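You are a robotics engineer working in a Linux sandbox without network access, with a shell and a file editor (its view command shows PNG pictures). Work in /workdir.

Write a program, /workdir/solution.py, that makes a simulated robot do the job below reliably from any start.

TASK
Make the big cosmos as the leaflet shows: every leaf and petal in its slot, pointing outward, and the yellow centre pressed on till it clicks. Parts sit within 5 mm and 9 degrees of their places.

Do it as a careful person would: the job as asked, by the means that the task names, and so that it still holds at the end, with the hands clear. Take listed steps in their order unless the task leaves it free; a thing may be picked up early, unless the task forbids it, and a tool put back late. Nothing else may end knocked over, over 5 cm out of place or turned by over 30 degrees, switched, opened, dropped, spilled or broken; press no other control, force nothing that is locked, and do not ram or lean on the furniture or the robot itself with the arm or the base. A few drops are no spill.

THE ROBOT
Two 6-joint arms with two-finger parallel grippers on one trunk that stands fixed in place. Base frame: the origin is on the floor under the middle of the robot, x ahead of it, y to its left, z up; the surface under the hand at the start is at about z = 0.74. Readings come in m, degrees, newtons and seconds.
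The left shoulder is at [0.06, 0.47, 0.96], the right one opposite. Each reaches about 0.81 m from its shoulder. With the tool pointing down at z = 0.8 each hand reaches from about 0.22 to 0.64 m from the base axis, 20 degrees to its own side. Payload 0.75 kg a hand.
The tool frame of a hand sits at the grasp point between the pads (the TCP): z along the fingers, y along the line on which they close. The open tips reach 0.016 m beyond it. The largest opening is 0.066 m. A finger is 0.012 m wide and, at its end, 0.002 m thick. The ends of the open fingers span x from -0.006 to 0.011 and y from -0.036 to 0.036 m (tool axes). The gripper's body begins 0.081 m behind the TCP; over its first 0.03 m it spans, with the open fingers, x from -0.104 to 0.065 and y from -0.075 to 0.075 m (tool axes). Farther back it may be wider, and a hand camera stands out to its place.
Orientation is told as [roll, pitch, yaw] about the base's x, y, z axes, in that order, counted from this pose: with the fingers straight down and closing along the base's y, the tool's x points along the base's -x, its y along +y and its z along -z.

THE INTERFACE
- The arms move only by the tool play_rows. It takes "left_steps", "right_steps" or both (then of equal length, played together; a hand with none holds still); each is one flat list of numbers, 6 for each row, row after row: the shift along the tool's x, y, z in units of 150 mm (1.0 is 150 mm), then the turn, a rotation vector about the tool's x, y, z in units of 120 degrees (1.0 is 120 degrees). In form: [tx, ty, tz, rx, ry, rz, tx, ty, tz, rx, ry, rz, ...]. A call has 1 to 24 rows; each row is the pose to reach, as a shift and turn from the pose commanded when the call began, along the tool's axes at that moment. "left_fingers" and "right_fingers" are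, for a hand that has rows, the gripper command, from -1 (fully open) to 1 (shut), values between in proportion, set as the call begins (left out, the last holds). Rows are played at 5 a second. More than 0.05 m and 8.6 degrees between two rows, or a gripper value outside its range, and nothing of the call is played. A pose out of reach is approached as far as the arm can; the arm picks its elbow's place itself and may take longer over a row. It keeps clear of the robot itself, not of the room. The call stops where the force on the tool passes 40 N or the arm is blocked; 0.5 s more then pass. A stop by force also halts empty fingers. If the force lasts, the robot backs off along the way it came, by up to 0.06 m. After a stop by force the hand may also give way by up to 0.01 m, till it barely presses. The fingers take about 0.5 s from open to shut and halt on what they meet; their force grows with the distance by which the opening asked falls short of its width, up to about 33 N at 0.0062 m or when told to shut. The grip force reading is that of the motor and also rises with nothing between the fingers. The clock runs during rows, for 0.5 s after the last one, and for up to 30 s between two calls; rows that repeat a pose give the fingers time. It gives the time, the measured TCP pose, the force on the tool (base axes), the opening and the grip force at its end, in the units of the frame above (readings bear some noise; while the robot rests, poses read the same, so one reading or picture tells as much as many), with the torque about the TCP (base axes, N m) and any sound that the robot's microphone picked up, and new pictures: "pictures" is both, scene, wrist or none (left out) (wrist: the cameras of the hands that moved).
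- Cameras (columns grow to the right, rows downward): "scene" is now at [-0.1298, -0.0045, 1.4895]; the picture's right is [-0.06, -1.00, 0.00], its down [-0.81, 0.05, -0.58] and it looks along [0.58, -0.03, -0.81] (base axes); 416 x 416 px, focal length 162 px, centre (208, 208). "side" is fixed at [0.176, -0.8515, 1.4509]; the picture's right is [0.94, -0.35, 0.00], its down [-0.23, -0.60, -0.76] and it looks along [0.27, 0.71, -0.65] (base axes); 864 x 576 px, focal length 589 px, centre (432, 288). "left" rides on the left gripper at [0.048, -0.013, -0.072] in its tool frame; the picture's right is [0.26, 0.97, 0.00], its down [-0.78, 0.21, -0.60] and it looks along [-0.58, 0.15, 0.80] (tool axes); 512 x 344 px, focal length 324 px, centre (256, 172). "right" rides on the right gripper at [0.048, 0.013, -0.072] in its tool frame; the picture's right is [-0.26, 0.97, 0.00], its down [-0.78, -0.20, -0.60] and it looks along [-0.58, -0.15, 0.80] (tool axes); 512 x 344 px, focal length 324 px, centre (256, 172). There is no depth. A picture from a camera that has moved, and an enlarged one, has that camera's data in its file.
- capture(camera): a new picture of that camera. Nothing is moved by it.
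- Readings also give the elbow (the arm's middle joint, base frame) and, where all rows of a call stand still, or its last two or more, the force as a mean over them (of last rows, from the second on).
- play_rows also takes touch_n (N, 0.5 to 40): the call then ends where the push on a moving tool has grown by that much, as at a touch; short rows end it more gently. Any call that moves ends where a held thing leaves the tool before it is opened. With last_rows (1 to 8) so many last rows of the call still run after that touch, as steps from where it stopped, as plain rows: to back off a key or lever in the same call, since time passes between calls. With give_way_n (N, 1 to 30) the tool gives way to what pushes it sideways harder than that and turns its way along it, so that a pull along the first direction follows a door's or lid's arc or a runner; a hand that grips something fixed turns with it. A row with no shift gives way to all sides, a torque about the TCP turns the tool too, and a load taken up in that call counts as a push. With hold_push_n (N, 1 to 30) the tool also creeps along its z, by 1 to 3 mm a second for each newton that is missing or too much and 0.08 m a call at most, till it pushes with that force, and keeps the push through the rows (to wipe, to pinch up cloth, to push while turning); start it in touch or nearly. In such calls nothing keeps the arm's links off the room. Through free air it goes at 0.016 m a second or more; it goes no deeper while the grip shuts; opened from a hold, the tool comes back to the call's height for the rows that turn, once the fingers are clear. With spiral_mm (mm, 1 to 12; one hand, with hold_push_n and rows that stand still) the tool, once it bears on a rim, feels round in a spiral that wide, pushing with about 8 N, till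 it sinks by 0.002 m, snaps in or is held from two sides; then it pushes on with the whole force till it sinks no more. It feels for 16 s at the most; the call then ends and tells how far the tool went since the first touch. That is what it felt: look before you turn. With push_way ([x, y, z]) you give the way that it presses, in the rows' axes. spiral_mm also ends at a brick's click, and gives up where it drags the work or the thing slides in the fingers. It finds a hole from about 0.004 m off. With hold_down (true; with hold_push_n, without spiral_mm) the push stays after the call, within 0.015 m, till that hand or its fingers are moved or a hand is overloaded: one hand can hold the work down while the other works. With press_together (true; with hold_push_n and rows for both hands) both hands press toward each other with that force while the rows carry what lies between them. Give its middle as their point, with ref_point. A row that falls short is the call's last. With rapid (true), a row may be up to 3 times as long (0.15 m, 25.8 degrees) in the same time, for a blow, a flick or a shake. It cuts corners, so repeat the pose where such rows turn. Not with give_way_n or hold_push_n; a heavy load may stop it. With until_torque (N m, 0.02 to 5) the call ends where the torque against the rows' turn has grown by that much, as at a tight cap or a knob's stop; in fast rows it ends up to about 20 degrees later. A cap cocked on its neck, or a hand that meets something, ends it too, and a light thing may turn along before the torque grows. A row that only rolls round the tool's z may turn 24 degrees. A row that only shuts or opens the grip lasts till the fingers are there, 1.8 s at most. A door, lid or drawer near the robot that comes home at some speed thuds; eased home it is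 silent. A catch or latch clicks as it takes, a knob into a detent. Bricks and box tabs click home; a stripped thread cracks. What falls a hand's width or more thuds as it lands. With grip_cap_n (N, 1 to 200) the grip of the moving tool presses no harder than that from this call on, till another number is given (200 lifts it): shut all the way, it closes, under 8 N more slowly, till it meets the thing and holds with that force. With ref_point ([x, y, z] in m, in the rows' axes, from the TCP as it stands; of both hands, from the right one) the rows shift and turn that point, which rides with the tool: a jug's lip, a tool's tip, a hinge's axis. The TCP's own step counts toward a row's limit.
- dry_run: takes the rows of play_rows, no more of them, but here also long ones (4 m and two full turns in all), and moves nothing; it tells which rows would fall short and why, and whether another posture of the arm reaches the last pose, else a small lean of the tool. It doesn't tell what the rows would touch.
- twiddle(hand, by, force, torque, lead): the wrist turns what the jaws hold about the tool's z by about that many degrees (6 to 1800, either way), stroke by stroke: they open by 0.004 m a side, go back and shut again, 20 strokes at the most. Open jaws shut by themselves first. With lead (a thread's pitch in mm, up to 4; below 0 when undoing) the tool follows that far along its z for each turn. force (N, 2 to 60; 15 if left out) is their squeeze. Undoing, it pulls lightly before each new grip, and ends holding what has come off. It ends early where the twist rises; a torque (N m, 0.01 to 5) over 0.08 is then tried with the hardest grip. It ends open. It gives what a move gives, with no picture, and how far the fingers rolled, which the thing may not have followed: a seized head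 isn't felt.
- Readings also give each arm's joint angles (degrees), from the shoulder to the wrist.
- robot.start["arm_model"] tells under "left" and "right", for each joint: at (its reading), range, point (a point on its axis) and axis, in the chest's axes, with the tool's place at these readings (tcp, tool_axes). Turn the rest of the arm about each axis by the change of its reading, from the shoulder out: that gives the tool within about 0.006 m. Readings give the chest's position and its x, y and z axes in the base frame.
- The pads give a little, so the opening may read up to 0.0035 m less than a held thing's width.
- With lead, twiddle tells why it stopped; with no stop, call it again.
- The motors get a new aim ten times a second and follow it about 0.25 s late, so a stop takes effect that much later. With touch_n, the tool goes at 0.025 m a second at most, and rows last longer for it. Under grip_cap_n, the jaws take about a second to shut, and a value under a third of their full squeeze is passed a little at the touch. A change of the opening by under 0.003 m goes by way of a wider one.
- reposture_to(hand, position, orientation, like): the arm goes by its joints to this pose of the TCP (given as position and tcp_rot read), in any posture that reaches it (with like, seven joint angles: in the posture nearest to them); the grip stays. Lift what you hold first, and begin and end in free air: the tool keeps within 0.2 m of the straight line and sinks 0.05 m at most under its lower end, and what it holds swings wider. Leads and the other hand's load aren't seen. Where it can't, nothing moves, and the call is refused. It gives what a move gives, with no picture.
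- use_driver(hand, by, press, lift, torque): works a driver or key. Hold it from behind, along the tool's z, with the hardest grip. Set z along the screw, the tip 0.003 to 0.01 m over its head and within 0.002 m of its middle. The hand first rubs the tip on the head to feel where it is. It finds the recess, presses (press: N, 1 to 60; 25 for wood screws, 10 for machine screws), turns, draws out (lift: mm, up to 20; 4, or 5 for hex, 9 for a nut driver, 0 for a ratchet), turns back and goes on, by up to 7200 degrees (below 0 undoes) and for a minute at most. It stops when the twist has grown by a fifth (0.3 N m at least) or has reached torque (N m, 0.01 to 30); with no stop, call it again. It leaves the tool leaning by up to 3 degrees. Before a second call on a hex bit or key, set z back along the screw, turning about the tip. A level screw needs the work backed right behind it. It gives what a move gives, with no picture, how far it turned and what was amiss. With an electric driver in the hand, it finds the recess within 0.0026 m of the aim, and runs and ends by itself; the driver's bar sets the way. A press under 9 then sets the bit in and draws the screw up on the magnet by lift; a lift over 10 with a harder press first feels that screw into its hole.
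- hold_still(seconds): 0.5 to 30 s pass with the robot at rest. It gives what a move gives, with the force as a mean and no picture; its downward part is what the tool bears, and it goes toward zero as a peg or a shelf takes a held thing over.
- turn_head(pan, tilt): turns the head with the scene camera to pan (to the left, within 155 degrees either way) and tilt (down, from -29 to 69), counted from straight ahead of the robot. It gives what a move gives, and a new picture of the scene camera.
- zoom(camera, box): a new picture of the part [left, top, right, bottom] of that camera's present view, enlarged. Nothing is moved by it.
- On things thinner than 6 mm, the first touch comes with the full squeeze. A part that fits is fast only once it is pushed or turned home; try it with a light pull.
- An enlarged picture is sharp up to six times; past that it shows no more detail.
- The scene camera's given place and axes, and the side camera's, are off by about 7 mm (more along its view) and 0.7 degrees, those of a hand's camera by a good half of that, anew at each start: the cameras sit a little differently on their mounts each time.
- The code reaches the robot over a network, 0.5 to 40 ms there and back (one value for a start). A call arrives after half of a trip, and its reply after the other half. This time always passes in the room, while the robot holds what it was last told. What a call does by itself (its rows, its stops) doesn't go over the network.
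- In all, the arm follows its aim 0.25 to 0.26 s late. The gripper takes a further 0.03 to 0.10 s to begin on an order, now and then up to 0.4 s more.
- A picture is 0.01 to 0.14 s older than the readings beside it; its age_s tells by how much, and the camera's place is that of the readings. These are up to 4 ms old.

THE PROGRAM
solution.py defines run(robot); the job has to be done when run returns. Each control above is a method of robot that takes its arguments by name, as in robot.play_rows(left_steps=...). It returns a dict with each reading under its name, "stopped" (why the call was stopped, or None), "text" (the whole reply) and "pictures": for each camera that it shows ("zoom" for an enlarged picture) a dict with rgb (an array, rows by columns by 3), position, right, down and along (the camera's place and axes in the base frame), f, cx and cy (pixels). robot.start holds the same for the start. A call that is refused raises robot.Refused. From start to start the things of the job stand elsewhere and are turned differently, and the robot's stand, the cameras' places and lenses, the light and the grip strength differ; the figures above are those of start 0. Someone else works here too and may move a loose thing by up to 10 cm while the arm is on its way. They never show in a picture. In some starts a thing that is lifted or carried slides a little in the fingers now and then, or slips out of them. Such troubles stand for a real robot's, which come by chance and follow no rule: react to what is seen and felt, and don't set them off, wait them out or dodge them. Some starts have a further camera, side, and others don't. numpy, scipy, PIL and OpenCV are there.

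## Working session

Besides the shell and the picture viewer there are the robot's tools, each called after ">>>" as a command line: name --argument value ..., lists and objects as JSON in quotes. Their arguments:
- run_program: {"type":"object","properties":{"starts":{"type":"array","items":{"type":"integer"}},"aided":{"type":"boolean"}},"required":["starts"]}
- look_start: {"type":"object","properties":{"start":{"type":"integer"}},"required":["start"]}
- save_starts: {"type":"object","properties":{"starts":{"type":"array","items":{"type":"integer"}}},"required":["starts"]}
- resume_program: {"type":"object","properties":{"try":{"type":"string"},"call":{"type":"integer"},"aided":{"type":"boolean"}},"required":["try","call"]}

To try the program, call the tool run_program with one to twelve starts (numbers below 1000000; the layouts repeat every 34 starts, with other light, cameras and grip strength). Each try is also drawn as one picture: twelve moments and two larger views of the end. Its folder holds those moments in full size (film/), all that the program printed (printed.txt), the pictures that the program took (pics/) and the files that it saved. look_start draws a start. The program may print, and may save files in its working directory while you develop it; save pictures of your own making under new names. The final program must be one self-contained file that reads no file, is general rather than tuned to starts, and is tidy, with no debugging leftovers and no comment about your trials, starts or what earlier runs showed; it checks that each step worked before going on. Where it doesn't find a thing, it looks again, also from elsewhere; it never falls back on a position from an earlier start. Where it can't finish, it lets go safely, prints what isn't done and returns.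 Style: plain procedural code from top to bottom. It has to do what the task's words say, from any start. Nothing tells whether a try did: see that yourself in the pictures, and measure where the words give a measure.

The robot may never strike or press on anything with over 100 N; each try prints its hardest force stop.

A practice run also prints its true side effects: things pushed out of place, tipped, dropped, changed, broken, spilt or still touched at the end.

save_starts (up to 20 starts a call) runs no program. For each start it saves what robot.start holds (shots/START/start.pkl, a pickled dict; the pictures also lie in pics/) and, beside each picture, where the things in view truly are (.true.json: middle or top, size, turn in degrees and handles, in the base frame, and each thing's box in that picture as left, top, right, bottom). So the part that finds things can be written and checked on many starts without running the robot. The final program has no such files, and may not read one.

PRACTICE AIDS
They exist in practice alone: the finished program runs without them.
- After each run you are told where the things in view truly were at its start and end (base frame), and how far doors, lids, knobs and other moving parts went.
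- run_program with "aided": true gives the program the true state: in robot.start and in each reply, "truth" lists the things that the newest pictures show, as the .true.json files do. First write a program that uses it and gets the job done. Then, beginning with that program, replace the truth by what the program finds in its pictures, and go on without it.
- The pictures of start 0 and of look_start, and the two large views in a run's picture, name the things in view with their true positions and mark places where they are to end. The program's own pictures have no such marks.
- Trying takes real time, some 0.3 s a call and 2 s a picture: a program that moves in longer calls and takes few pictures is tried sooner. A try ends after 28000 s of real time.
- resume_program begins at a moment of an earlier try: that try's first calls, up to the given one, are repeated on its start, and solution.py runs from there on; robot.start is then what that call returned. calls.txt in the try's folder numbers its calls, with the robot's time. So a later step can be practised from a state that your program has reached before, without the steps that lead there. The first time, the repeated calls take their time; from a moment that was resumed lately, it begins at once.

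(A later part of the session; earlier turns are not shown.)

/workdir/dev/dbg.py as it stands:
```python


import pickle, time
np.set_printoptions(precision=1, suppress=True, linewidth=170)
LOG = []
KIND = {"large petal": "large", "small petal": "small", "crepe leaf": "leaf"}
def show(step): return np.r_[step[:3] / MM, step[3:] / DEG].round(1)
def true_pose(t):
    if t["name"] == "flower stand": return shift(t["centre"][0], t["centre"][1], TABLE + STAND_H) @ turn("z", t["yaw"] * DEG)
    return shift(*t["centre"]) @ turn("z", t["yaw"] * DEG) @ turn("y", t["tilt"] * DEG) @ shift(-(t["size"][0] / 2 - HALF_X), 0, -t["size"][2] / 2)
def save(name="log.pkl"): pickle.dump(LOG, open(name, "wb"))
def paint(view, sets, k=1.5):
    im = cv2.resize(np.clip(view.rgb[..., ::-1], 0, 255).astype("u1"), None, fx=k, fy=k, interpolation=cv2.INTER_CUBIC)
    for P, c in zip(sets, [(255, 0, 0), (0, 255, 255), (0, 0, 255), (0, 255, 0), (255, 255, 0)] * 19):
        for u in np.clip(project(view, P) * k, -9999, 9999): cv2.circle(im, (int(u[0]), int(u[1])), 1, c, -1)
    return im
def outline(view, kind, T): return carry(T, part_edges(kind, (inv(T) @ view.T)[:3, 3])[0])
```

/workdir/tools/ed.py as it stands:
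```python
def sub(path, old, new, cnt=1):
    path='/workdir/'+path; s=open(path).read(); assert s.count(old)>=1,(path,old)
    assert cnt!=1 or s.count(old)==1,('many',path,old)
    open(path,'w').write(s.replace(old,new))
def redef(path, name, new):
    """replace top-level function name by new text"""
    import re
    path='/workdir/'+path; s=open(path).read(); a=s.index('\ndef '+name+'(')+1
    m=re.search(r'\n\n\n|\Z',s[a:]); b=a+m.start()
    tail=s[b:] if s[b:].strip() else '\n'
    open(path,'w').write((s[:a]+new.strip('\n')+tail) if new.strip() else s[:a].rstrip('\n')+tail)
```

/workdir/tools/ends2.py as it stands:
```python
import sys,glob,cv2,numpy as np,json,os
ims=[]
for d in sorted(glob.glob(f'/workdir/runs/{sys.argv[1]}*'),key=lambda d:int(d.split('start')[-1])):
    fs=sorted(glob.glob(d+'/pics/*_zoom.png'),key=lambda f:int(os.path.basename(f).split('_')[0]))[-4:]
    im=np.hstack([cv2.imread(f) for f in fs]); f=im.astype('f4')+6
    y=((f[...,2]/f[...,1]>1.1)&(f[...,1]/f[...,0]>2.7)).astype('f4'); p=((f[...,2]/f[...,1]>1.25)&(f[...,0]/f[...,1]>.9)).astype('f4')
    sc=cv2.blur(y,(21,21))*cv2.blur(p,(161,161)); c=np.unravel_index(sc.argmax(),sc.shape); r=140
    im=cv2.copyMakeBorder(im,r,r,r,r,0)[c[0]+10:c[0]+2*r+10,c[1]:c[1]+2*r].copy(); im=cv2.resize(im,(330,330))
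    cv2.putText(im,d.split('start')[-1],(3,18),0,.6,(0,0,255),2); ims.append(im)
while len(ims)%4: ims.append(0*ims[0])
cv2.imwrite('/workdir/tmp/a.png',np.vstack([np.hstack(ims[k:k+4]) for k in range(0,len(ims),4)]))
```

View /workdir/runs/039_start1035/film.png

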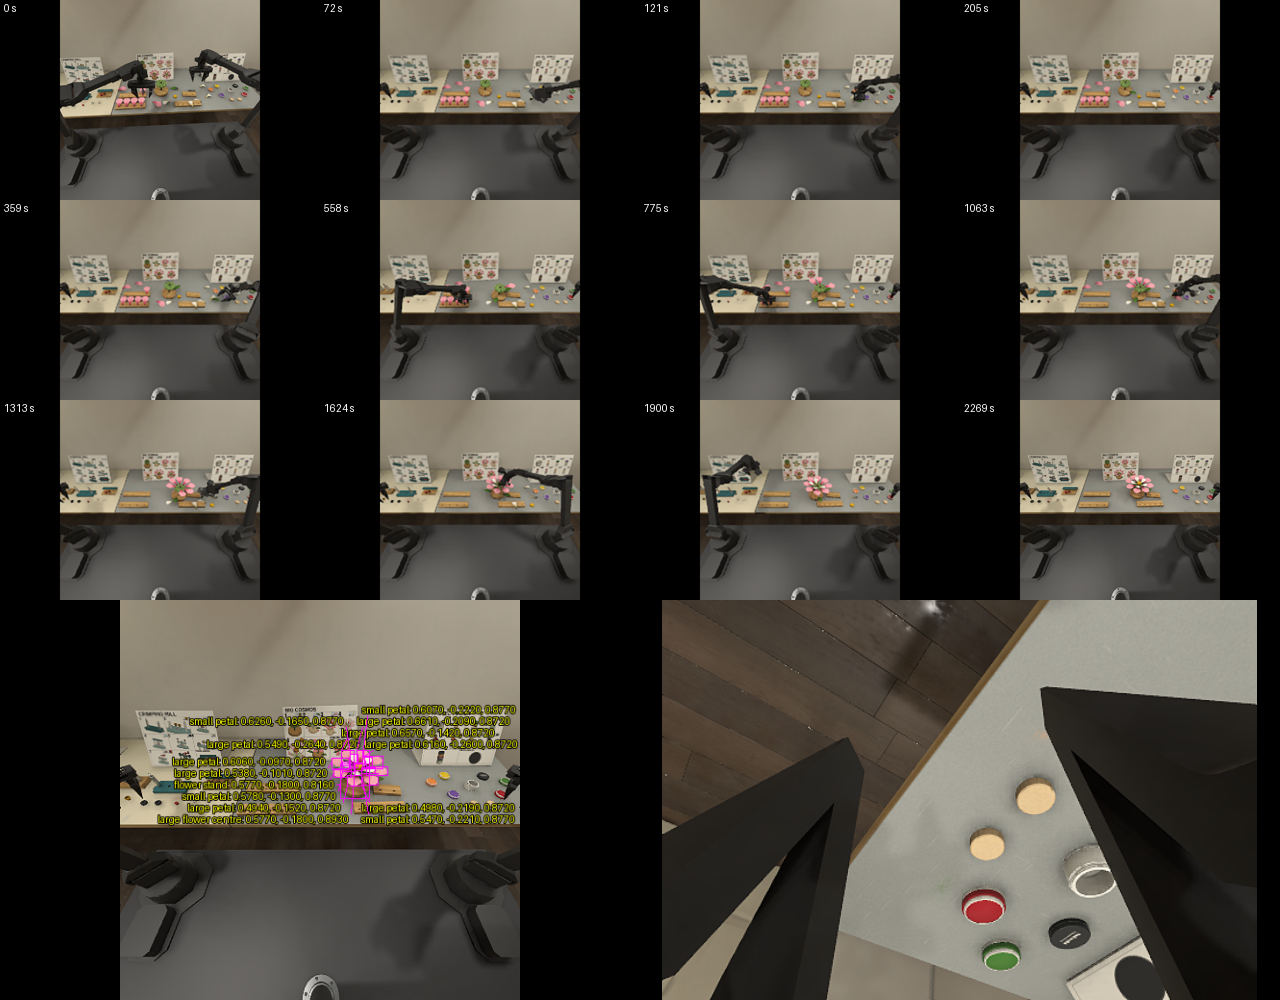

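View /workdir/runs/039_start1051/film.png

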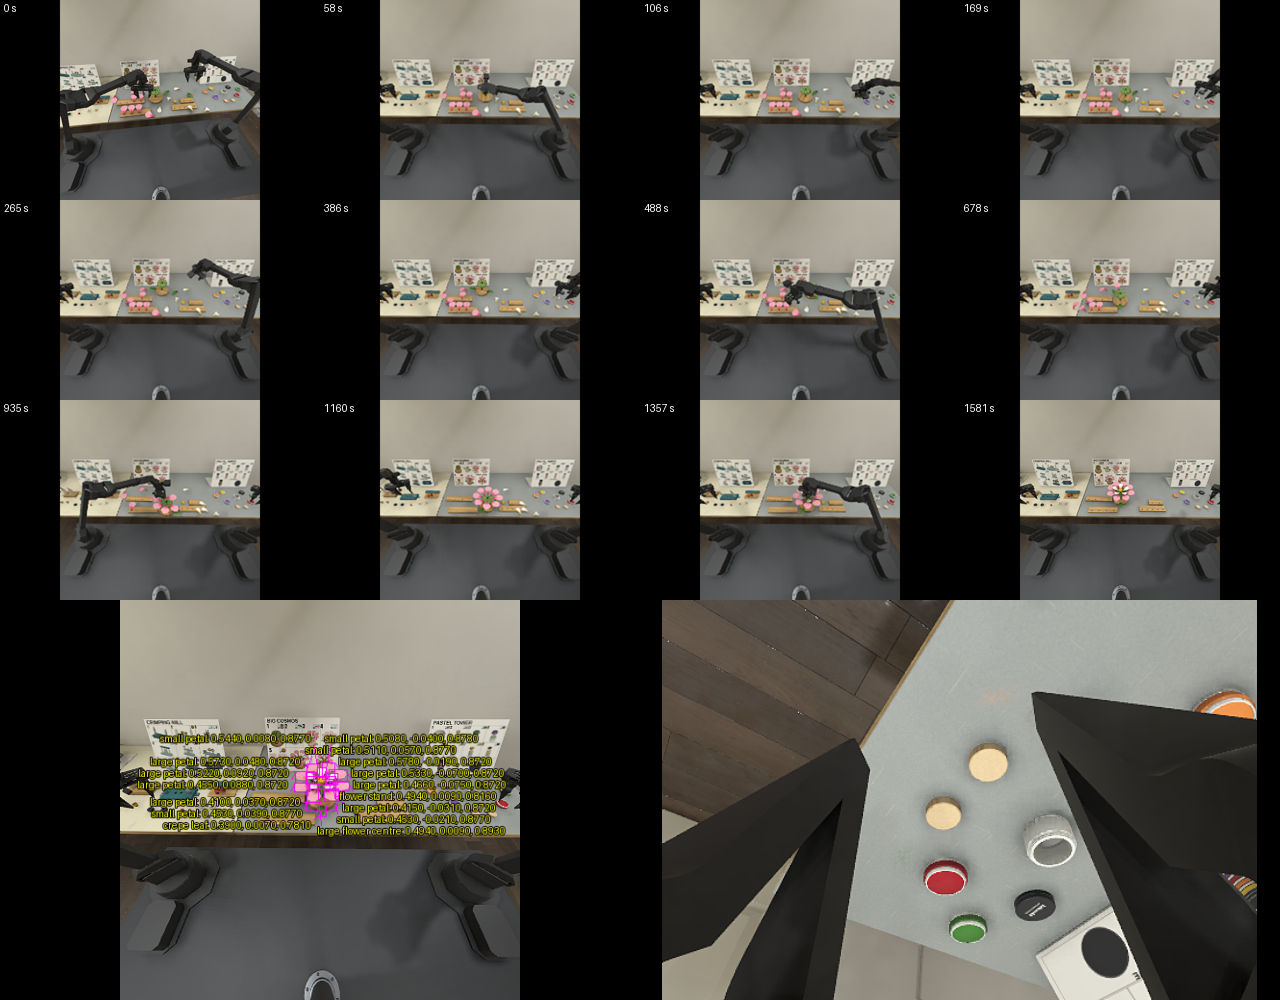

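>>> run_program --starts '[2053,2055,2057,2058,2059,2060,2062,2064,2066,2067,2069,2070]'

```text
start 2053: the program ran to its end; ended at 251 s after 187 calls; force stops 0; side effects: none; picture: runs/040_start2053/film.png
truly, at the start (base frame, m): flower stand middle [0.525, -0.088, 0.816], turned 169.0 degrees; large petal middle [0.369, -0.064, 0.742], turned -87.0 degrees; large petal middle [0.339, 0.232, 0.752], turned 86.0 degrees; large petal middle [0.345, 0.377, 0.745], turned 23.0 degrees; large petal middle [0.41, 0.134, 0.767], turned 1.0 degrees; large petal middle [0.544, 0.364, 0.767], turned 1.0 degrees; large petal middle [0.545, 0.294, 0.767], turned 1.0 degrees; large petal middle [0.546, 0.224, 0.767], turned 1.0 degrees; large petal middle [0.531, 0.093, 0.742], turned -148.0 degrees; small petal middle [0.319, -0.336, 0.742], turned -114.0 degrees; small petal middle [0.392, -0.25, 0.772], turned 0.0 degrees; small petal middle [0.583, -0.221, 0.742], turned -165.0 degrees; small petal middle [0.401, -0.373, 0.752], turned -126.0 degrees; small petal middle [0.345, -0.493, 0.742], turned -88.0 degrees; crepe leaf middle [0.517, -0.481, 0.742], turned 9.0 degrees; crepe leaf middle [0.718, -0.269, 0.742], turned 137.0 degrees
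truly, at the end (base frame, m): flower stand middle [0.496, -0.144, 0.816], turned 168.0 degrees; large petal middle [0.369, -0.064, 0.742], turned -87.0 degrees; large petal middle [0.339, 0.232, 0.752], turned 86.0 degrees; large petal middle [0.345, 0.377, 0.745], turned 23.0 degrees; large petal middle [0.41, 0.134, 0.767], turned 1.0 degrees; large petal middle [0.544, 0.364, 0.767], turned 1.0 degrees; large petal middle [0.545, 0.294, 0.767], turned 1.0 degrees; large petal middle [0.546, 0.224, 0.767], turned 1.0 degrees; large petal middle [0.531, 0.093, 0.742], turned -148.0 degrees; small petal middle [0.319, -0.336, 0.742], turned -114.0 degrees; small petal middle [0.391, -0.25, 0.772], turned 0.0 degrees; small petal middle [0.401, -0.373, 0.752], turned -125.0 degrees; small petal middle [0.345, -0.493, 0.742], turned -88.0 degrees; crepe leaf middle [0.408, -0.089, 0.781], turned 148.0 degrees; crepe leaf middle [0.718, -0.269, 0.742], turned 137.0 degrees; large flower centre middle [0.412, -0.511, 0.751], turned -163.0 degrees
the stand is not where it was seen
the stand is not where it was seen
a leaf part lies beyond reach
a leaf part lies beyond reach
a leaf part lies beyond reach
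a leaf part lies beyond reach
a leaf part lies beyond reach
a leaf part lies beyond reach
a leaf part lies beyond reach
a leaf part lies beyond reach
not done: 1 of 2 leaf parts are not in place
not done: 8 of 8 large parts are not in place
not done: 5 of 5 small parts are not in place
not done: 1 of 1 centre parts are not in place

start 2055: the program ran to its end; ended at 3762 s after 2147 calls; force stops 0; side effects: none; picture: runs/040_start2055/film.png
truly, at the start (base frame, m): flower stand middle [0.613, -0.051, 0.816], turned -111.0 degrees; large petal middle [0.457, 0.357, 0.767], turned 1.0 degrees; large petal middle [0.458, 0.287, 0.767], turned 1.0 degrees; large petal middle [0.459, 0.217, 0.767], turned 1.0 degrees; large petal middle [0.46, 0.147, 0.767], turned 1.0 degrees; large petal middle [0.67, 0.383, 0.742], turned -55.0 degrees; large petal middle [0.732, 0.257, 0.742], turned -86.0 degrees; large petal middle [0.444, 0.001, 0.742], turned -119.0 degrees; large petal middle [0.598, 0.142, 0.767], turned 0.0 degrees; small petal middle [0.461, -0.412, 0.744], turned 86.0 degrees; small petal middle [0.671, -0.53, 0.742], turned -70.0 degrees; small petal middle [0.457, -0.096, 0.742], turned 106.0 degrees; small petal middle [0.414, -0.329, 0.752], turned 14.0 degrees; small petal middle [0.519, -0.541, 0.742], turned -64.0 degrees; crepe leaf middle [0.647, -0.202, 0.742], turned 82.0 degrees; crepe leaf middle [0.596, -0.383, 0.744], turned 98.0 degrees
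truly, at the end (base frame, m): flower stand middle [0.492, -0.075, 0.816], turned -148.0 degrees; large petal middle [0.538, -0.15, 0.872], turned -58.0 degrees; large petal middle [0.512, 0.011, 0.872], turned 76.0 degrees; large petal middle [0.446, 0.001, 0.872], turned 122.0 degrees; large petal middle [0.406, -0.054, 0.872], turned 167.0 degrees; large petal middle [0.568, -0.028, 0.872], turned 31.0 degrees; large petal middle [0.417, -0.121, 0.872], turned -148.0 degrees; large petal middle [0.472, -0.161, 0.872], turned -103.0 degrees; large petal middle [0.578, -0.096, 0.872], turned -13.0 degrees; small petal middle [0.542, -0.063, 0.877], turned 14.0 degrees; small petal middle [0.445, -0.056, 0.877], turned 158.0 degrees; small petal middle [0.493, -0.303, 0.756], turned -79.0 degrees; small petal middle [0.519, -0.118, 0.877], turned -58.0 degrees; small petal middle [0.46, -0.113, 0.877], turned -130.0 degrees; crepe leaf middle [0.39, -0.096, 0.781], turned -168.0 degrees; crepe leaf middle [0.557, 0.007, 0.781], turned 52.0 degrees
the small part was lost from sight
the small part was lost from sight
a small part lies beyond reach
a small part lies beyond reach
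the small part is not where it was seen
the small part is not where it was seen
the small part is not where it was seen
the small part is not where it was seen
the small part is not where it was seen
the small part was lost from sight
the small part is not where it was seen
the small part is not where it was seen
the small part is not where it was seen
the small part is not where it was seen
the small part is not where it was seen
the small part is not where it was seen
not done: 1 of 5 small parts are not in place
not done: 1 of 1 centre parts are not in place

start 2057: the program ran to its end; ended at 1274 s after 961 calls; force stops 0; side effects: none; picture: runs/040_start2057/film.png
truly, at the start (base frame, m): flower stand middle [0.508, 0.097, 0.816], turned -3.0 degrees; large petal middle [0.318, 0.549, 0.742], turned 56.0 degrees; large petal middle [0.32, 0.384, 0.752], turned -49.0 degrees; large petal middle [0.327, 0.158, 0.742], turned -38.0 degrees; large petal middle [0.359, 0.268, 0.749], turned -176.0 degrees; large petal middle [0.486, 0.558, 0.742], turned -4.0 degrees; large petal middle [0.486, 0.398, 0.767], turned 1.0 degrees; large petal middle [0.593, 0.267, 0.742], turned -85.0 degrees; large petal middle [0.491, 0.252, 0.744], turned 70.0 degrees; small petal middle [0.391, -0.024, 0.742], turned 80.0 degrees; small petal middle [0.358, 0.068, 0.742], turned -178.0 degrees; small petal middle [0.684, -0.178, 0.742], turned -6.0 degrees; small petal middle [0.308, -0.074, 0.752], turned -44.0 degrees; small petal middle [0.416, -0.335, 0.742], turned 94.0 degrees; crepe leaf middle [0.483, -0.168, 0.752], turned 179.0 degrees; crepe leaf middle [0.587, -0.099, 0.742], turned -153.0 degrees
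truly, at the end (base frame, m): flower stand middle [0.368, 0.097, 0.816], turned 119.0 degrees; large petal middle [0.392, 0.182, 0.872], turned 74.0 degrees; large petal middle [0.324, 0.174, 0.872], turned 119.0 degrees; large petal middle [0.411, 0.02, 0.872], turned -61.0 degrees; large petal middle [0.445, 0.14, 0.872], turned 29.0 degrees; large petal middle [0.344, 0.012, 0.872], turned -106.0 degrees; large petal middle [0.453, 0.073, 0.872], turned -16.0 degrees; large petal middle [0.291, 0.054, 0.872], turned -151.0 degrees; large petal middle [0.283, 0.121, 0.872], turned 164.0 degrees; small petal middle [0.377, 0.047, 0.877], turned -79.0 degrees; small petal middle [0.33, 0.131, 0.877], turned 137.0 degrees; small petal middle [0.324, 0.072, 0.877], turned -151.0 degrees; small petal middle [0.418, 0.091, 0.877], turned -7.0 degrees; small petal middle [0.389, 0.143, 0.877], turned 65.0 degrees; crepe leaf middle [0.446, 0.029, 0.781], turned -41.0 degrees; crepe leaf middle [0.351, 0.2, 0.781], turned 99.0 degrees

start 2058: the program ran to its end; ended at 1293 s after 985 calls; force stops 0; side effects: none; picture: runs/040_start2058/film.png
truly, at the start (base frame, m): flower stand middle [0.572, 0.191, 0.816], turned -4.0 degrees; large petal middle [0.363, 0.516, 0.752], turned 47.0 degrees; large petal middle [0.386, 0.203, 0.742], turned 166.0 degrees; large petal middle [0.408, 0.097, 0.742], turned -165.0 degrees; large petal middle [0.346, 0.32, 0.75], turned -57.0 degrees; large petal middle [0.615, 0.593, 0.742], turned -132.0 degrees; large petal middle [0.512, 0.488, 0.767], turned -6.0 degrees; large petal middle [0.505, 0.419, 0.767], turned -6.0 degrees; large petal middle [0.498, 0.349, 0.767], turned -6.0 degrees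; small petal middle [0.38, -0.003, 0.772], turned 5.0 degrees; small petal middle [0.462, -0.013, 0.742], turned 105.0 degrees; small petal middle [0.388, -0.103, 0.772], turned 5.0 degrees; small petal middle [0.516, -0.33, 0.742], turned -107.0 degrees; small petal middle [0.439, -0.35, 0.742], turned -70.0 degrees; crepe leaf middle [0.589, -0.16, 0.742], turned -154.0 degrees; crepe leaf middle [0.546, 0.035, 0.742], turned -133.0 degrees
truly, at the end (base frame, m): flower stand middle [0.59, 0.381, 0.816], turned -170.0 degrees; large petal middle [0.641, 0.453, 0.872], turned 55.0 degrees; large petal middle [0.575, 0.468, 0.872], turned 100.0 degrees; large petal middle [0.517, 0.432, 0.872], turned 145.0 degrees; large petal middle [0.677, 0.396, 0.872], turned 10.0 degrees; large petal middle [0.503, 0.366, 0.872], turned -170.0 degrees; large petal middle [0.539, 0.309, 0.872], turned -125.0 degrees; large petal middle [0.605, 0.294, 0.872], turned -80.0 degrees; large petal middle [0.662, 0.33, 0.872], turned -35.0 degrees; small petal middle [0.553, 0.416, 0.877], turned 136.0 degrees; small petal middle [0.545, 0.357, 0.877], turned -152.0 degrees; small petal middle [0.64, 0.374, 0.877], turned -8.0 degrees; small petal middle [0.612, 0.426, 0.877], turned 64.0 degrees; small petal middle [0.599, 0.331, 0.877], turned -80.0 degrees; crepe leaf middle [0.487, 0.399, 0.781], turned 170.0 degrees; crepe leaf middle [0.68, 0.433, 0.781], turned 30.0 degrees
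the small part was lost from sight

start 2059: the program ran to its end; ended at 985 s after 830 calls; force stops 0; side effects: none; picture: runs/040_start2059/film.png
truly, at the start (base frame, m): flower stand middle [0.5, 0.045, 0.816], turned -84.0 degrees; large petal middle [0.356, 0.451, 0.767], turned -4.0 degrees; large petal middle [0.351, 0.381, 0.767], turned -4.0 degrees; large petal middle [0.346, 0.311, 0.767], turned -4.0 degrees; large petal middle [0.342, 0.241, 0.767], turned -4.0 degrees; large petal middle [0.467, 0.468, 0.752], turned -74.0 degrees; large petal middle [0.566, 0.205, 0.742], turned -78.0 degrees; large petal middle [0.587, 0.372, 0.742], turned 8.0 degrees; large petal middle [0.328, 0.134, 0.742], turned -145.0 degrees; small petal middle [0.307, 0.006, 0.742], turned 153.0 degrees; small petal middle [0.432, -0.106, 0.742], turned 67.0 degrees; small petal middle [0.345, -0.25, 0.752], turned -122.0 degrees; small petal middle [0.319, -0.405, 0.742], turned 142.0 degrees; small petal middle [0.336, -0.311, 0.772], turned 5.0 degrees; crepe leaf middle [0.558, -0.236, 0.742], turned -72.0 degrees; crepe leaf middle [0.443, -0.386, 0.752], turned 94.0 degrees
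truly, at the end (base frame, m): flower stand middle [0.396, -0.009, 0.816], turned -56.0 degrees; large petal middle [0.413, 0.078, 0.872], turned 79.0 degrees; large petal middle [0.309, 0.007, 0.872], turned 169.0 degrees; large petal middle [0.346, 0.064, 0.872], turned 124.0 degrees; large petal middle [0.483, -0.025, 0.872], turned -11.0 degrees; large petal middle [0.323, -0.059, 0.872], turned -146.0 degrees; large petal middle [0.446, -0.082, 0.872], turned -56.0 degrees; large petal middle [0.38, -0.096, 0.872], turned -101.0 degrees; large petal middle [0.469, 0.041, 0.872], turned 34.0 degrees; small petal middle [0.346, -0.008, 0.877], turned 178.0 degrees; small petal middle [0.436, -0.04, 0.877], turned -38.0 degrees; small petal middle [0.438, 0.02, 0.877], turned 34.0 degrees; small petal middle [0.38, -0.057, 0.877], turned -110.0 degrees; small petal middle [0.382, 0.04, 0.877], turned 106.0 degrees; crepe leaf middle [0.422, -0.11, 0.781], turned -76.0 degrees; crepe leaf middle [0.312, 0.052, 0.781], turned 144.0 degrees
the large part is not in the hand as it should be
the left arm was stopped: stopped in row 3 (left hand): the held thing left the tool; the commanded pose is now the measured one

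start 2060: the program ran to its end; ended at 1175 s after 930 calls; force stops 0; side effects: none; picture: runs/040_start2060/film.png
truly, at the start (base frame, m): flower stand middle [0.547, -0.034, 0.816], turned -88.0 degrees; large petal middle [0.368, 0.417, 0.742], turned 148.0 degrees; large petal middle [0.404, 0.27, 0.767], turned 0.0 degrees; large petal middle [0.392, -0.04, 0.742], turned -61.0 degrees; large petal middle [0.404, 0.13, 0.767], turned 0.0 degrees; large petal middle [0.568, 0.345, 0.767], turned -6.0 degrees; large petal middle [0.561, 0.276, 0.767], turned -6.0 degrees; large petal middle [0.555, 0.206, 0.767], turned -6.0 degrees; large petal middle [0.548, 0.136, 0.767], turned -6.0 degrees; small petal middle [0.466, -0.517, 0.742], turned -15.0 degrees; small petal middle [0.406, 0.056, 0.742], turned -8.0 degrees; small petal middle [0.534, -0.213, 0.742], turned 115.0 degrees; small petal middle [0.316, -0.174, 0.742], turned 90.0 degrees; small petal middle [0.392, -0.368, 0.752], turned 158.0 degrees; crepe leaf middle [0.619, -0.502, 0.742], turned -4.0 degrees; crepe leaf middle [0.685, -0.192, 0.742], turned -97.0 degrees
truly, at the end (base frame, m): flower stand middle [0.463, -0.07, 0.816], turned -128.0 degrees; large petal middle [0.453, 0.018, 0.872], turned 97.0 degrees; large petal middle [0.474, -0.158, 0.872], turned -83.0 degrees; large petal middle [0.551, -0.058, 0.873], turned 7.0 degrees; large petal middle [0.394, -0.015, 0.872], turned 142.0 degrees; large petal middle [0.518, 0.0, 0.872], turned 52.0 degrees; large petal middle [0.533, -0.124, 0.872], turned -38.0 degrees; large petal middle [0.376, -0.08, 0.872], turned -173.0 degrees; large petal middle [0.409, -0.14, 0.872], turned -128.0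 degrees; small petal middle [0.413, -0.068, 0.877], turned 178.0 degrees; small petal middle [0.505, -0.041, 0.877], turned 34.0 degrees; small petal middle [0.449, -0.021, 0.877], turned 106.0 degrees; small petal middle [0.503, -0.101, 0.877], turned -38.0 degrees; small petal middle [0.446, -0.117, 0.877], turned -110.0 degrees; crepe leaf middle [0.375, -0.125, 0.781], turned -148.0 degrees; crepe leaf middle [0.496, 0.029, 0.781], turned 72.0 degrees
the small part is not in the hand as it should be

start 2062: the program ran to its end; ended at 1420 s after 1024 calls; force stops 0; side effects: none; picture: runs/040_start2062/film.png
truly, at the start (base frame, m): flower stand middle [0.518, 0.018, 0.816], turned 86.0 degrees; large petal middle [0.302, 0.393, 0.745], turned 54.0 degrees; large petal middle [0.351, 0.29, 0.767], turned 2.0 degrees; large petal middle [0.353, 0.22, 0.767], turned 2.0 degrees; large petal middle [0.355, 0.15, 0.767], turned 2.0 degrees; large petal middle [0.597, 0.177, 0.742], turned -96.0 degrees; large petal middle [0.484, 0.32, 0.767], turned 0.0 degrees; large petal middle [0.484, 0.25, 0.767], turned 0.0 degrees; large petal middle [0.484, 0.18, 0.767], turned 0.0 degrees; small petal middle [0.477, -0.107, 0.742], turned 173.0 degrees; small petal middle [0.409, -0.124, 0.742], turned 54.0 degrees; small petal middle [0.325, -0.062, 0.742], turned -123.0 degrees; small petal middle [0.336, -0.312, 0.772], turned 1.0 degrees; small petal middle [0.658, -0.373, 0.742], turned 22.0 degrees; crepe leaf middle [0.603, -0.226, 0.742], turned 77.0 degrees; crepe leaf middle [0.415, -0.315, 0.744], turned -84.0 degrees
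truly, at the end (base frame, m): flower stand middle [0.42, 0.043, 0.816], turned -178.0 degrees; large petal middle [0.508, 0.047, 0.872], turned 2.0 degrees; large petal middle [0.48, 0.108, 0.872], turned 47.0 degrees; large petal middle [0.417, 0.131, 0.872], turned 92.0 degrees; large petal middle [0.36, -0.022, 0.872], turned -133.0 degrees; large petal middle [0.356, 0.103, 0.872], turned 137.0 degrees; large petal middle [0.485, -0.017, 0.872], turned -43.0 degrees; large petal middle [0.332, 0.039, 0.872], turned -178.0 degrees; large petal middle [0.423, -0.045, 0.872], turned -88.0 degrees; small petal middle [0.469, 0.029, 0.877], turned -16.0 degrees; small petal middle [0.373, 0.025, 0.877], turned -160.0 degrees; small petal middle [0.422, -0.008, 0.877], turned -88.0 degrees; small petal middle [0.389, 0.083, 0.877], turned 128.0 degrees; small petal middle [0.448, 0.085, 0.877], turned 56.0 degrees; crepe leaf middle [0.517, 0.082, 0.781], turned 22.0 degrees; crepe leaf middle [0.321, 0.075, 0.781], turned 162.0 degrees
the small part is not where it was seen

start 2064: the program ran to its end; ended at 1587 s after 1196 calls; force stops 0; side effects: none; picture: runs/040_start2064/film.png
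truly, at the start (base frame, m): flower stand middle [0.567, 0.023, 0.816], turned -83.0 degrees; large petal middle [0.419, 0.449, 0.743], turned -1.0 degrees; large petal middle [0.454, 0.32, 0.767], turned 0.0 degrees; large petal middle [0.408, 0.079, 0.742], turned 151.0 degrees; large petal middle [0.428, 0.217, 0.752], turned 141.0 degrees; large petal middle [0.598, 0.371, 0.767], turned -3.0 degrees; large petal middle [0.595, 0.301, 0.767], turned -3.0 degrees; large petal middle [0.591, 0.231, 0.767], turned -3.0 degrees; large petal middle [0.588, 0.161, 0.767], turned -3.0 degrees; small petal middle [0.442, -0.15, 0.772], turned 0.0 degrees; small petal middle [0.404, -0.013, 0.742], turned 75.0 degrees; small petal middle [0.435, -0.473, 0.742], turned 51.0 degrees; small petal middle [0.375, -0.311, 0.745], turned 34.0 degrees; small petal middle [0.542, -0.442, 0.742], turned 90.0 degrees; crepe leaf middle [0.649, -0.309, 0.752], turned 124.0 degrees; crepe leaf middle [0.673, -0.159, 0.742], turned -75.0 degrees
truly, at the end (base frame, m): flower stand middle [0.457, -0.012, 0.816], turned -11.0 degrees; large petal middle [0.384, -0.062, 0.872], turned -146.0 degrees; large petal middle [0.543, -0.029, 0.872], turned -11.0 degrees; large petal middle [0.406, 0.06, 0.872], turned 124.0 degrees; large petal middle [0.506, -0.086, 0.872], turned -56.0 degrees; large petal middle [0.53, 0.037, 0.872], turned 34.0 degrees; large petal middle [0.473, 0.074, 0.872], turned 79.0 degrees; large petal middle [0.44, -0.099, 0.872], turned -101.0 degrees; large petal middle [0.37, 0.004, 0.872], turned 169.0 degrees; small petal middle [0.466, 0.037, 0.877], turned 79.0 degrees; small petal middle [0.478, -0.058, 0.877], turned -65.0 degrees; small petal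 middle [0.42, -0.047, 0.877], turned -137.0 degrees; small petal middle [0.507, -0.006, 0.877], turned 7.0 degrees; small petal middle [0.412, 0.012, 0.877], turned 151.0 degrees; crepe leaf middle [0.546, -0.065, 0.781], turned -31.0 degrees; crepe leaf middle [0.354, -0.029, 0.781], turned -171.0 degrees
something is in the right hand's way
something is in the right hand's way

start 2066: the program ran to its end; ended at 1164 s after 925 calls; force stops 0; side effects: none; picture: runs/040_start2066/film.png
truly, at the start (base frame, m): flower stand middle [0.463, 0.05, 0.816], turned -90.0 degrees; large petal middle [0.32, 0.492, 0.744], turned -175.0 degrees; large petal middle [0.354, 0.37, 0.767], turned 0.0 degrees; large petal middle [0.291, 0.261, 0.752], turned -42.0 degrees; large petal middle [0.325, 0.101, 0.742], turned -87.0 degrees; large petal middle [0.574, 0.459, 0.742], turned -2.0 degrees; large petal middle [0.484, 0.37, 0.767], turned 0.0 degrees; large petal middle [0.419, 0.271, 0.752], turned 15.0 degrees; large petal middle [0.581, 0.235, 0.742], turned 178.0 degrees; small petal middle [0.457, -0.083, 0.742], turned 28.0 degrees; small petal middle [0.368, -0.382, 0.742], turned -19.0 degrees; small petal middle [0.593, -0.331, 0.742], turned -69.0 degrees; small petal middle [0.556, -0.202, 0.742], turned -31.0 degrees; small petal middle [0.474, -0.351, 0.742], turned 146.0 degrees; crepe leaf middle [0.605, -0.099, 0.742], turned 36.0 degrees; crepe leaf middle [0.42, -0.208, 0.749], turned 10.0 degrees
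truly, at the end (base frame, m): flower stand middle [0.42, -0.001, 0.816], turned -171.0 degrees; large petal middle [0.508, 0.014, 0.872], turned 9.0 degrees; large petal middle [0.472, 0.071, 0.872], turned 54.0 degrees; large petal middle [0.333, -0.015, 0.872], turned -171.0 degrees; large petal middle [0.349, 0.051, 0.872], turned 144.0 degrees; large petal middle [0.435, -0.088, 0.872], turned -81.0 degrees; large petal middle [0.407, 0.086, 0.872], turned 99.0 degrees; large petal middle [0.369, -0.073, 0.872], turned -126.0 degrees; large petal middle [0.492, -0.053, 0.872], turned -36.0 degrees; small petal middle [0.375, -0.024, 0.877], turned -153.0 degrees; small petal middle [0.444, 0.044, 0.877], turned 63.0 degrees; small petal middle [0.384, 0.035, 0.877], turned 135.0 degrees; small petal middle [0.471, -0.008, 0.877], turned -9.0 degrees; small petal middle [0.428, -0.051, 0.877], turned -81.0 degrees; crepe leaf middle [0.511, 0.05, 0.781], turned 29.0 degrees; crepe leaf middle [0.318, 0.018, 0.781], turned 169.0 degrees
something is in the right hand's way
something is in the right hand's way

start 2067: the program ran to its end; ended at 1251 s after 927 calls; force stops 0; side effects: none; picture: runs/040_start2067/film.png
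truly, at the start (base frame, m): flower stand middle [0.515, 0.021, 0.816], turned 172.0 degrees; large petal middle [0.335, 0.564, 0.752], turned -109.0 degrees; large petal middle [0.342, 0.437, 0.767], turned 2.0 degrees; large petal middle [0.344, 0.367, 0.767], turned 2.0 degrees; large petal middle [0.355, 0.177, 0.742], turned 152.0 degrees; large petal middle [0.543, 0.542, 0.742], turned -95.0 degrees; large petal middle [0.484, 0.42, 0.767], turned 0.0 degrees; large petal middle [0.554, 0.313, 0.742], turned -135.0 degrees; large petal middle [0.563, 0.181, 0.742], turned -34.0 degrees; small petal middle [0.324, -0.33, 0.742], turned -170.0 degrees; small petal middle [0.332, -0.076, 0.772], turned 0.0 degrees; small petal middle [0.293, -0.193, 0.752], turned -35.0 degrees; small petal middle [0.665, -0.105, 0.742], turned -46.0 degrees; small petal middle [0.385, -0.035, 0.742], turned -73.0 degrees; crepe leaf middle [0.342, 0.073, 0.742], turned 15.0 degrees; crepe leaf middle [0.459, -0.354, 0.742], turned -48.0 degrees
truly, at the end (base frame, m): flower stand middle [0.565, 0.304, 0.816], turned -109.0 degrees; large petal middle [0.594, 0.388, 0.872], turned 71.0 degrees; large petal middle [0.526, 0.384, 0.872], turned 116.0 degrees; large petal middle [0.485, 0.265, 0.872], turned -154.0 degrees; large petal middle [0.603, 0.224, 0.872], turned -64.0 degrees; large petal middle [0.644, 0.342, 0.872], turned 26.0 degrees; large petal middle [0.481, 0.333, 0.872], turned 161.0 degrees; large petal middle [0.535, 0.221, 0.872], turned -109.0 degrees; large petal middle [0.648, 0.275, 0.872], turned -19.0 degrees; small petal middle [0.516, 0.29, 0.877], turned -163.0 degrees; small petal middle [0.595, 0.344, 0.877], turned 53.0 degrees; small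 petal middle [0.564, 0.253, 0.877], turned -91.0 degrees; small petal middle [0.612, 0.288, 0.877], turned -19.0 degrees; small petal middle [0.536, 0.346, 0.877], turned 125.0 degrees; crepe leaf middle [0.563, 0.408, 0.781], turned 91.0 degrees; crepe leaf middle [0.499, 0.223, 0.781], turned -129.0 degrees
the large part is not where it was seen
the centre part is not where it was seen
the centre part is not where it was seen
the centre part is not where it was seen

start 2069: the program ran to its end; ended at 1333 s after 995 calls; force stops 0; side effects: none; picture: runs/040_start2069/film.png
truly, at the start (base frame, m): flower stand middle [0.508, -0.071, 0.816], turned -92.0 degrees; large petal middle [0.39, 0.307, 0.767], turned -3.0 degrees; large petal middle [0.387, 0.237, 0.767], turned -3.0 degrees; large petal middle [0.383, 0.167, 0.767], turned -3.0 degrees; large petal middle [0.31, 0.043, 0.727], turned -32.0 degrees; large petal middle [0.514, 0.396, 0.742], turned -104.0 degrees; large petal middle [0.647, 0.274, 0.742], turned -9.0 degrees; large petal middle [0.532, 0.169, 0.767], turned 5.0 degrees; large petal middle [0.552, 0.066, 0.745], turned -164.0 degrees; small petal middle [0.338, -0.157, 0.742], turned -151.0 degrees; small petal middle [0.394, -0.352, 0.752], turned -158.0 degrees; small petal middle [0.485, -0.203, 0.742], turned 89.0 degrees; small petal middle [0.686, -0.175, 0.742], turned 106.0 degrees; small petal middle [0.39, -0.445, 0.746], turned 161.0 degrees; crepe leaf middle [0.598, -0.311, 0.742], turned 84.0 degrees; crepe leaf middle [0.561, -0.43, 0.742], turned -71.0 degrees
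truly, at the end (base frame, m): flower stand middle [0.467, -0.079, 0.816], turned -56.0 degrees; large petal middle [0.394, -0.129, 0.872], turned -146.0 degrees; large petal middle [0.417, -0.006, 0.872], turned 124.0 degrees; large petal middle [0.483, 0.008, 0.872], turned 79.0 degrees; large petal middle [0.54, -0.029, 0.872], turned 34.0 degrees; large petal middle [0.38, -0.062, 0.872], turned 169.0 degrees; large petal middle [0.451, -0.166, 0.872], turned -101.0 degrees; large petal middle [0.517, -0.152, 0.872], turned -56.0 degrees; large petal middle [0.554, -0.095, 0.872], turned -11.0 degrees; small petal middle [0.416, -0.078, 0.877], turned 178.0 degrees; small petal middle [0.507, -0.11, 0.877], turned -38.0 degrees; small petal middle [0.509, -0.051, 0.877], turned 34.0 degrees; small petal middle [0.453, -0.03, 0.877], turned 106.0 degrees; small petal middle [0.45, -0.127, 0.877], turned -110.0 degrees; crepe leaf middle [0.382, -0.018, 0.781], turned 144.0 degrees; crepe leaf middle [0.493, -0.18, 0.781], turned -76.0 degrees

start 2070: the program ran to its end; ended at 1210 s after 926 calls; force stops 0; side effects: none; picture: runs/040_start2070/film.png
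truly, at the start (base frame, m): flower stand middle [0.532, 0.0, 0.816], turned -103.0 degrees; large petal middle [0.292, 0.457, 0.745], turned -107.0 degrees; large petal middle [0.353, 0.327, 0.767], turned 2.0 degrees; large petal middle [0.338, 0.083, 0.742], turned -92.0 degrees; large petal middle [0.359, 0.187, 0.767], turned 2.0 degrees; large petal middle [0.484, 0.39, 0.767], turned 0.0 degrees; large petal middle [0.484, 0.32, 0.767], turned 0.0 degrees; large petal middle [0.484, 0.25, 0.767], turned 0.0 degrees; large petal middle [0.602, 0.181, 0.742], turned -119.0 degrees; small petal middle [0.543, -0.37, 0.742], turned -64.0 degrees; small petal middle [0.295, -0.254, 0.752], turned 3.0 degrees; small petal middle [0.312, -0.356, 0.742], turned -55.0 degrees; small petal middle [0.448, -0.153, 0.742], turned -73.0 degrees; small petal middle [0.542, -0.219, 0.742], turned -132.0 degrees; crepe leaf middle [0.436, -0.35, 0.749], turned -176.0 degrees; crepe leaf middle [0.36, -0.444, 0.742], turned 154.0 degrees
truly, at the end (base frame, m): flower stand middle [0.524, -0.155, 0.816], turned 51.0 degrees; large petal middle [0.58, -0.087, 0.872], turned 51.0 degrees; large petal middle [0.593, -0.211, 0.872], turned -39.0 degrees; large petal middle [0.456, -0.099, 0.872], turned 141.0 degrees; large petal middle [0.436, -0.164, 0.872], turned -174.0 degrees; large petal middle [0.468, -0.224, 0.872], turned -129.0 degrees; large petal middle [0.612, -0.146, 0.872], turned 6.0 degrees; large petal middle [0.516, -0.067, 0.872], turned 96.0 degrees; large petal middle [0.533, -0.243, 0.872], turned -84.0 degrees; small petal middle [0.575, -0.158, 0.877], turned -3.0 degrees; small petal middle [0.537, -0.204, 0.877], turned -75.0 degrees; small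 petal middle [0.482, -0.183, 0.877], turned -147.0 degrees; small petal middle [0.485, -0.123, 0.877], turned 141.0 degrees; small petal middle [0.543, -0.108, 0.877], turned 69.0 degrees; crepe leaf middle [0.614, -0.102, 0.781], turned 31.0 degrees; crepe leaf middle [0.49, -0.253, 0.781], turned -109.0 degrees
```

```bash
cd /workdir; python tools/ends2.py 040; ls src dev tools; wc -l src/*.py; cat mk.sh; cat tools/hd.py
```

```text
dev:
act0.py
cal1.py
cal10.py
cal11.py
cal2.pkl
cal2.py
cal3.py
cal4.py
cal5.py
cal6.py
cal7.py
cal8.pkl
cal8.py
cal9.pkl
cal9.py
dbg.py
drop.py
e1.py
e10.py
e11.py
e12.py
e13.py
e2.py
e3.py
e4.py
e5.py
e6.py
e7.py
e8.py
e9.py
fr.py
kin.py
lib0.py
lim.py
log9b.pkl
off.py
part_G.pkl
part_L.pkl
part_S.pkl
t1.py
t2.py
t3.py
t_any.py
t_col.py
t_dark.py
t_fall.py
t_fol.py
t_fol2.py
t_follow.py
t_held.py
t_held2.py
t_held_cases.py
t_ll.py
t_mem.py
t_plan.py
t_push.py
t_sd.py
t_slots.py
t_stand.py
t_stand2.py
t_surv.py
t_survey.py
t_wide.py
trace.py
tw.py
tw2.py
x_near.py

src:
a_geom.py
b_model.py
c_vision.py
d_motion.py
e_world.py
f_plan.py
g_act.py
h_run.py

tools:
brief.py
ed.py
ends.py
ends2.py
ex.py
hd.py
lay.py
leafp.py
lint.py
miss.py
mkdrop.py
mont.py
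mp.py
ms.py
picks.py
pushes.py
rackp.py
res.py
rim.py
showlog.py
sl.py
takes.py
top.py
top2.py
   137 src/a_geom.py
   169 src/b_model.py
   397 src/c_vision.py
   196 src/d_motion.py
   188 src/e_world.py
   475 src/f_plan.py
   414 src/g_act.py
   135 src/h_run.py
  2111 total
#!/bin/bash
# usage: mk.sh experiment.py : builds solution.py from src + debug helpers + experiment
cd /workdir; cat src/*.py dev/dbg.py "$@" > solution.py; python -m py_compile solution.py
import sys; sys.path.insert(0,'/workdir/tools')
from ed import *
A,B,C,D,E,F,G,H=[f'src/{n}.py' for n in 'a_geom b_model c_vision d_motion e_world f_plan g_act h_run'.split()]
```

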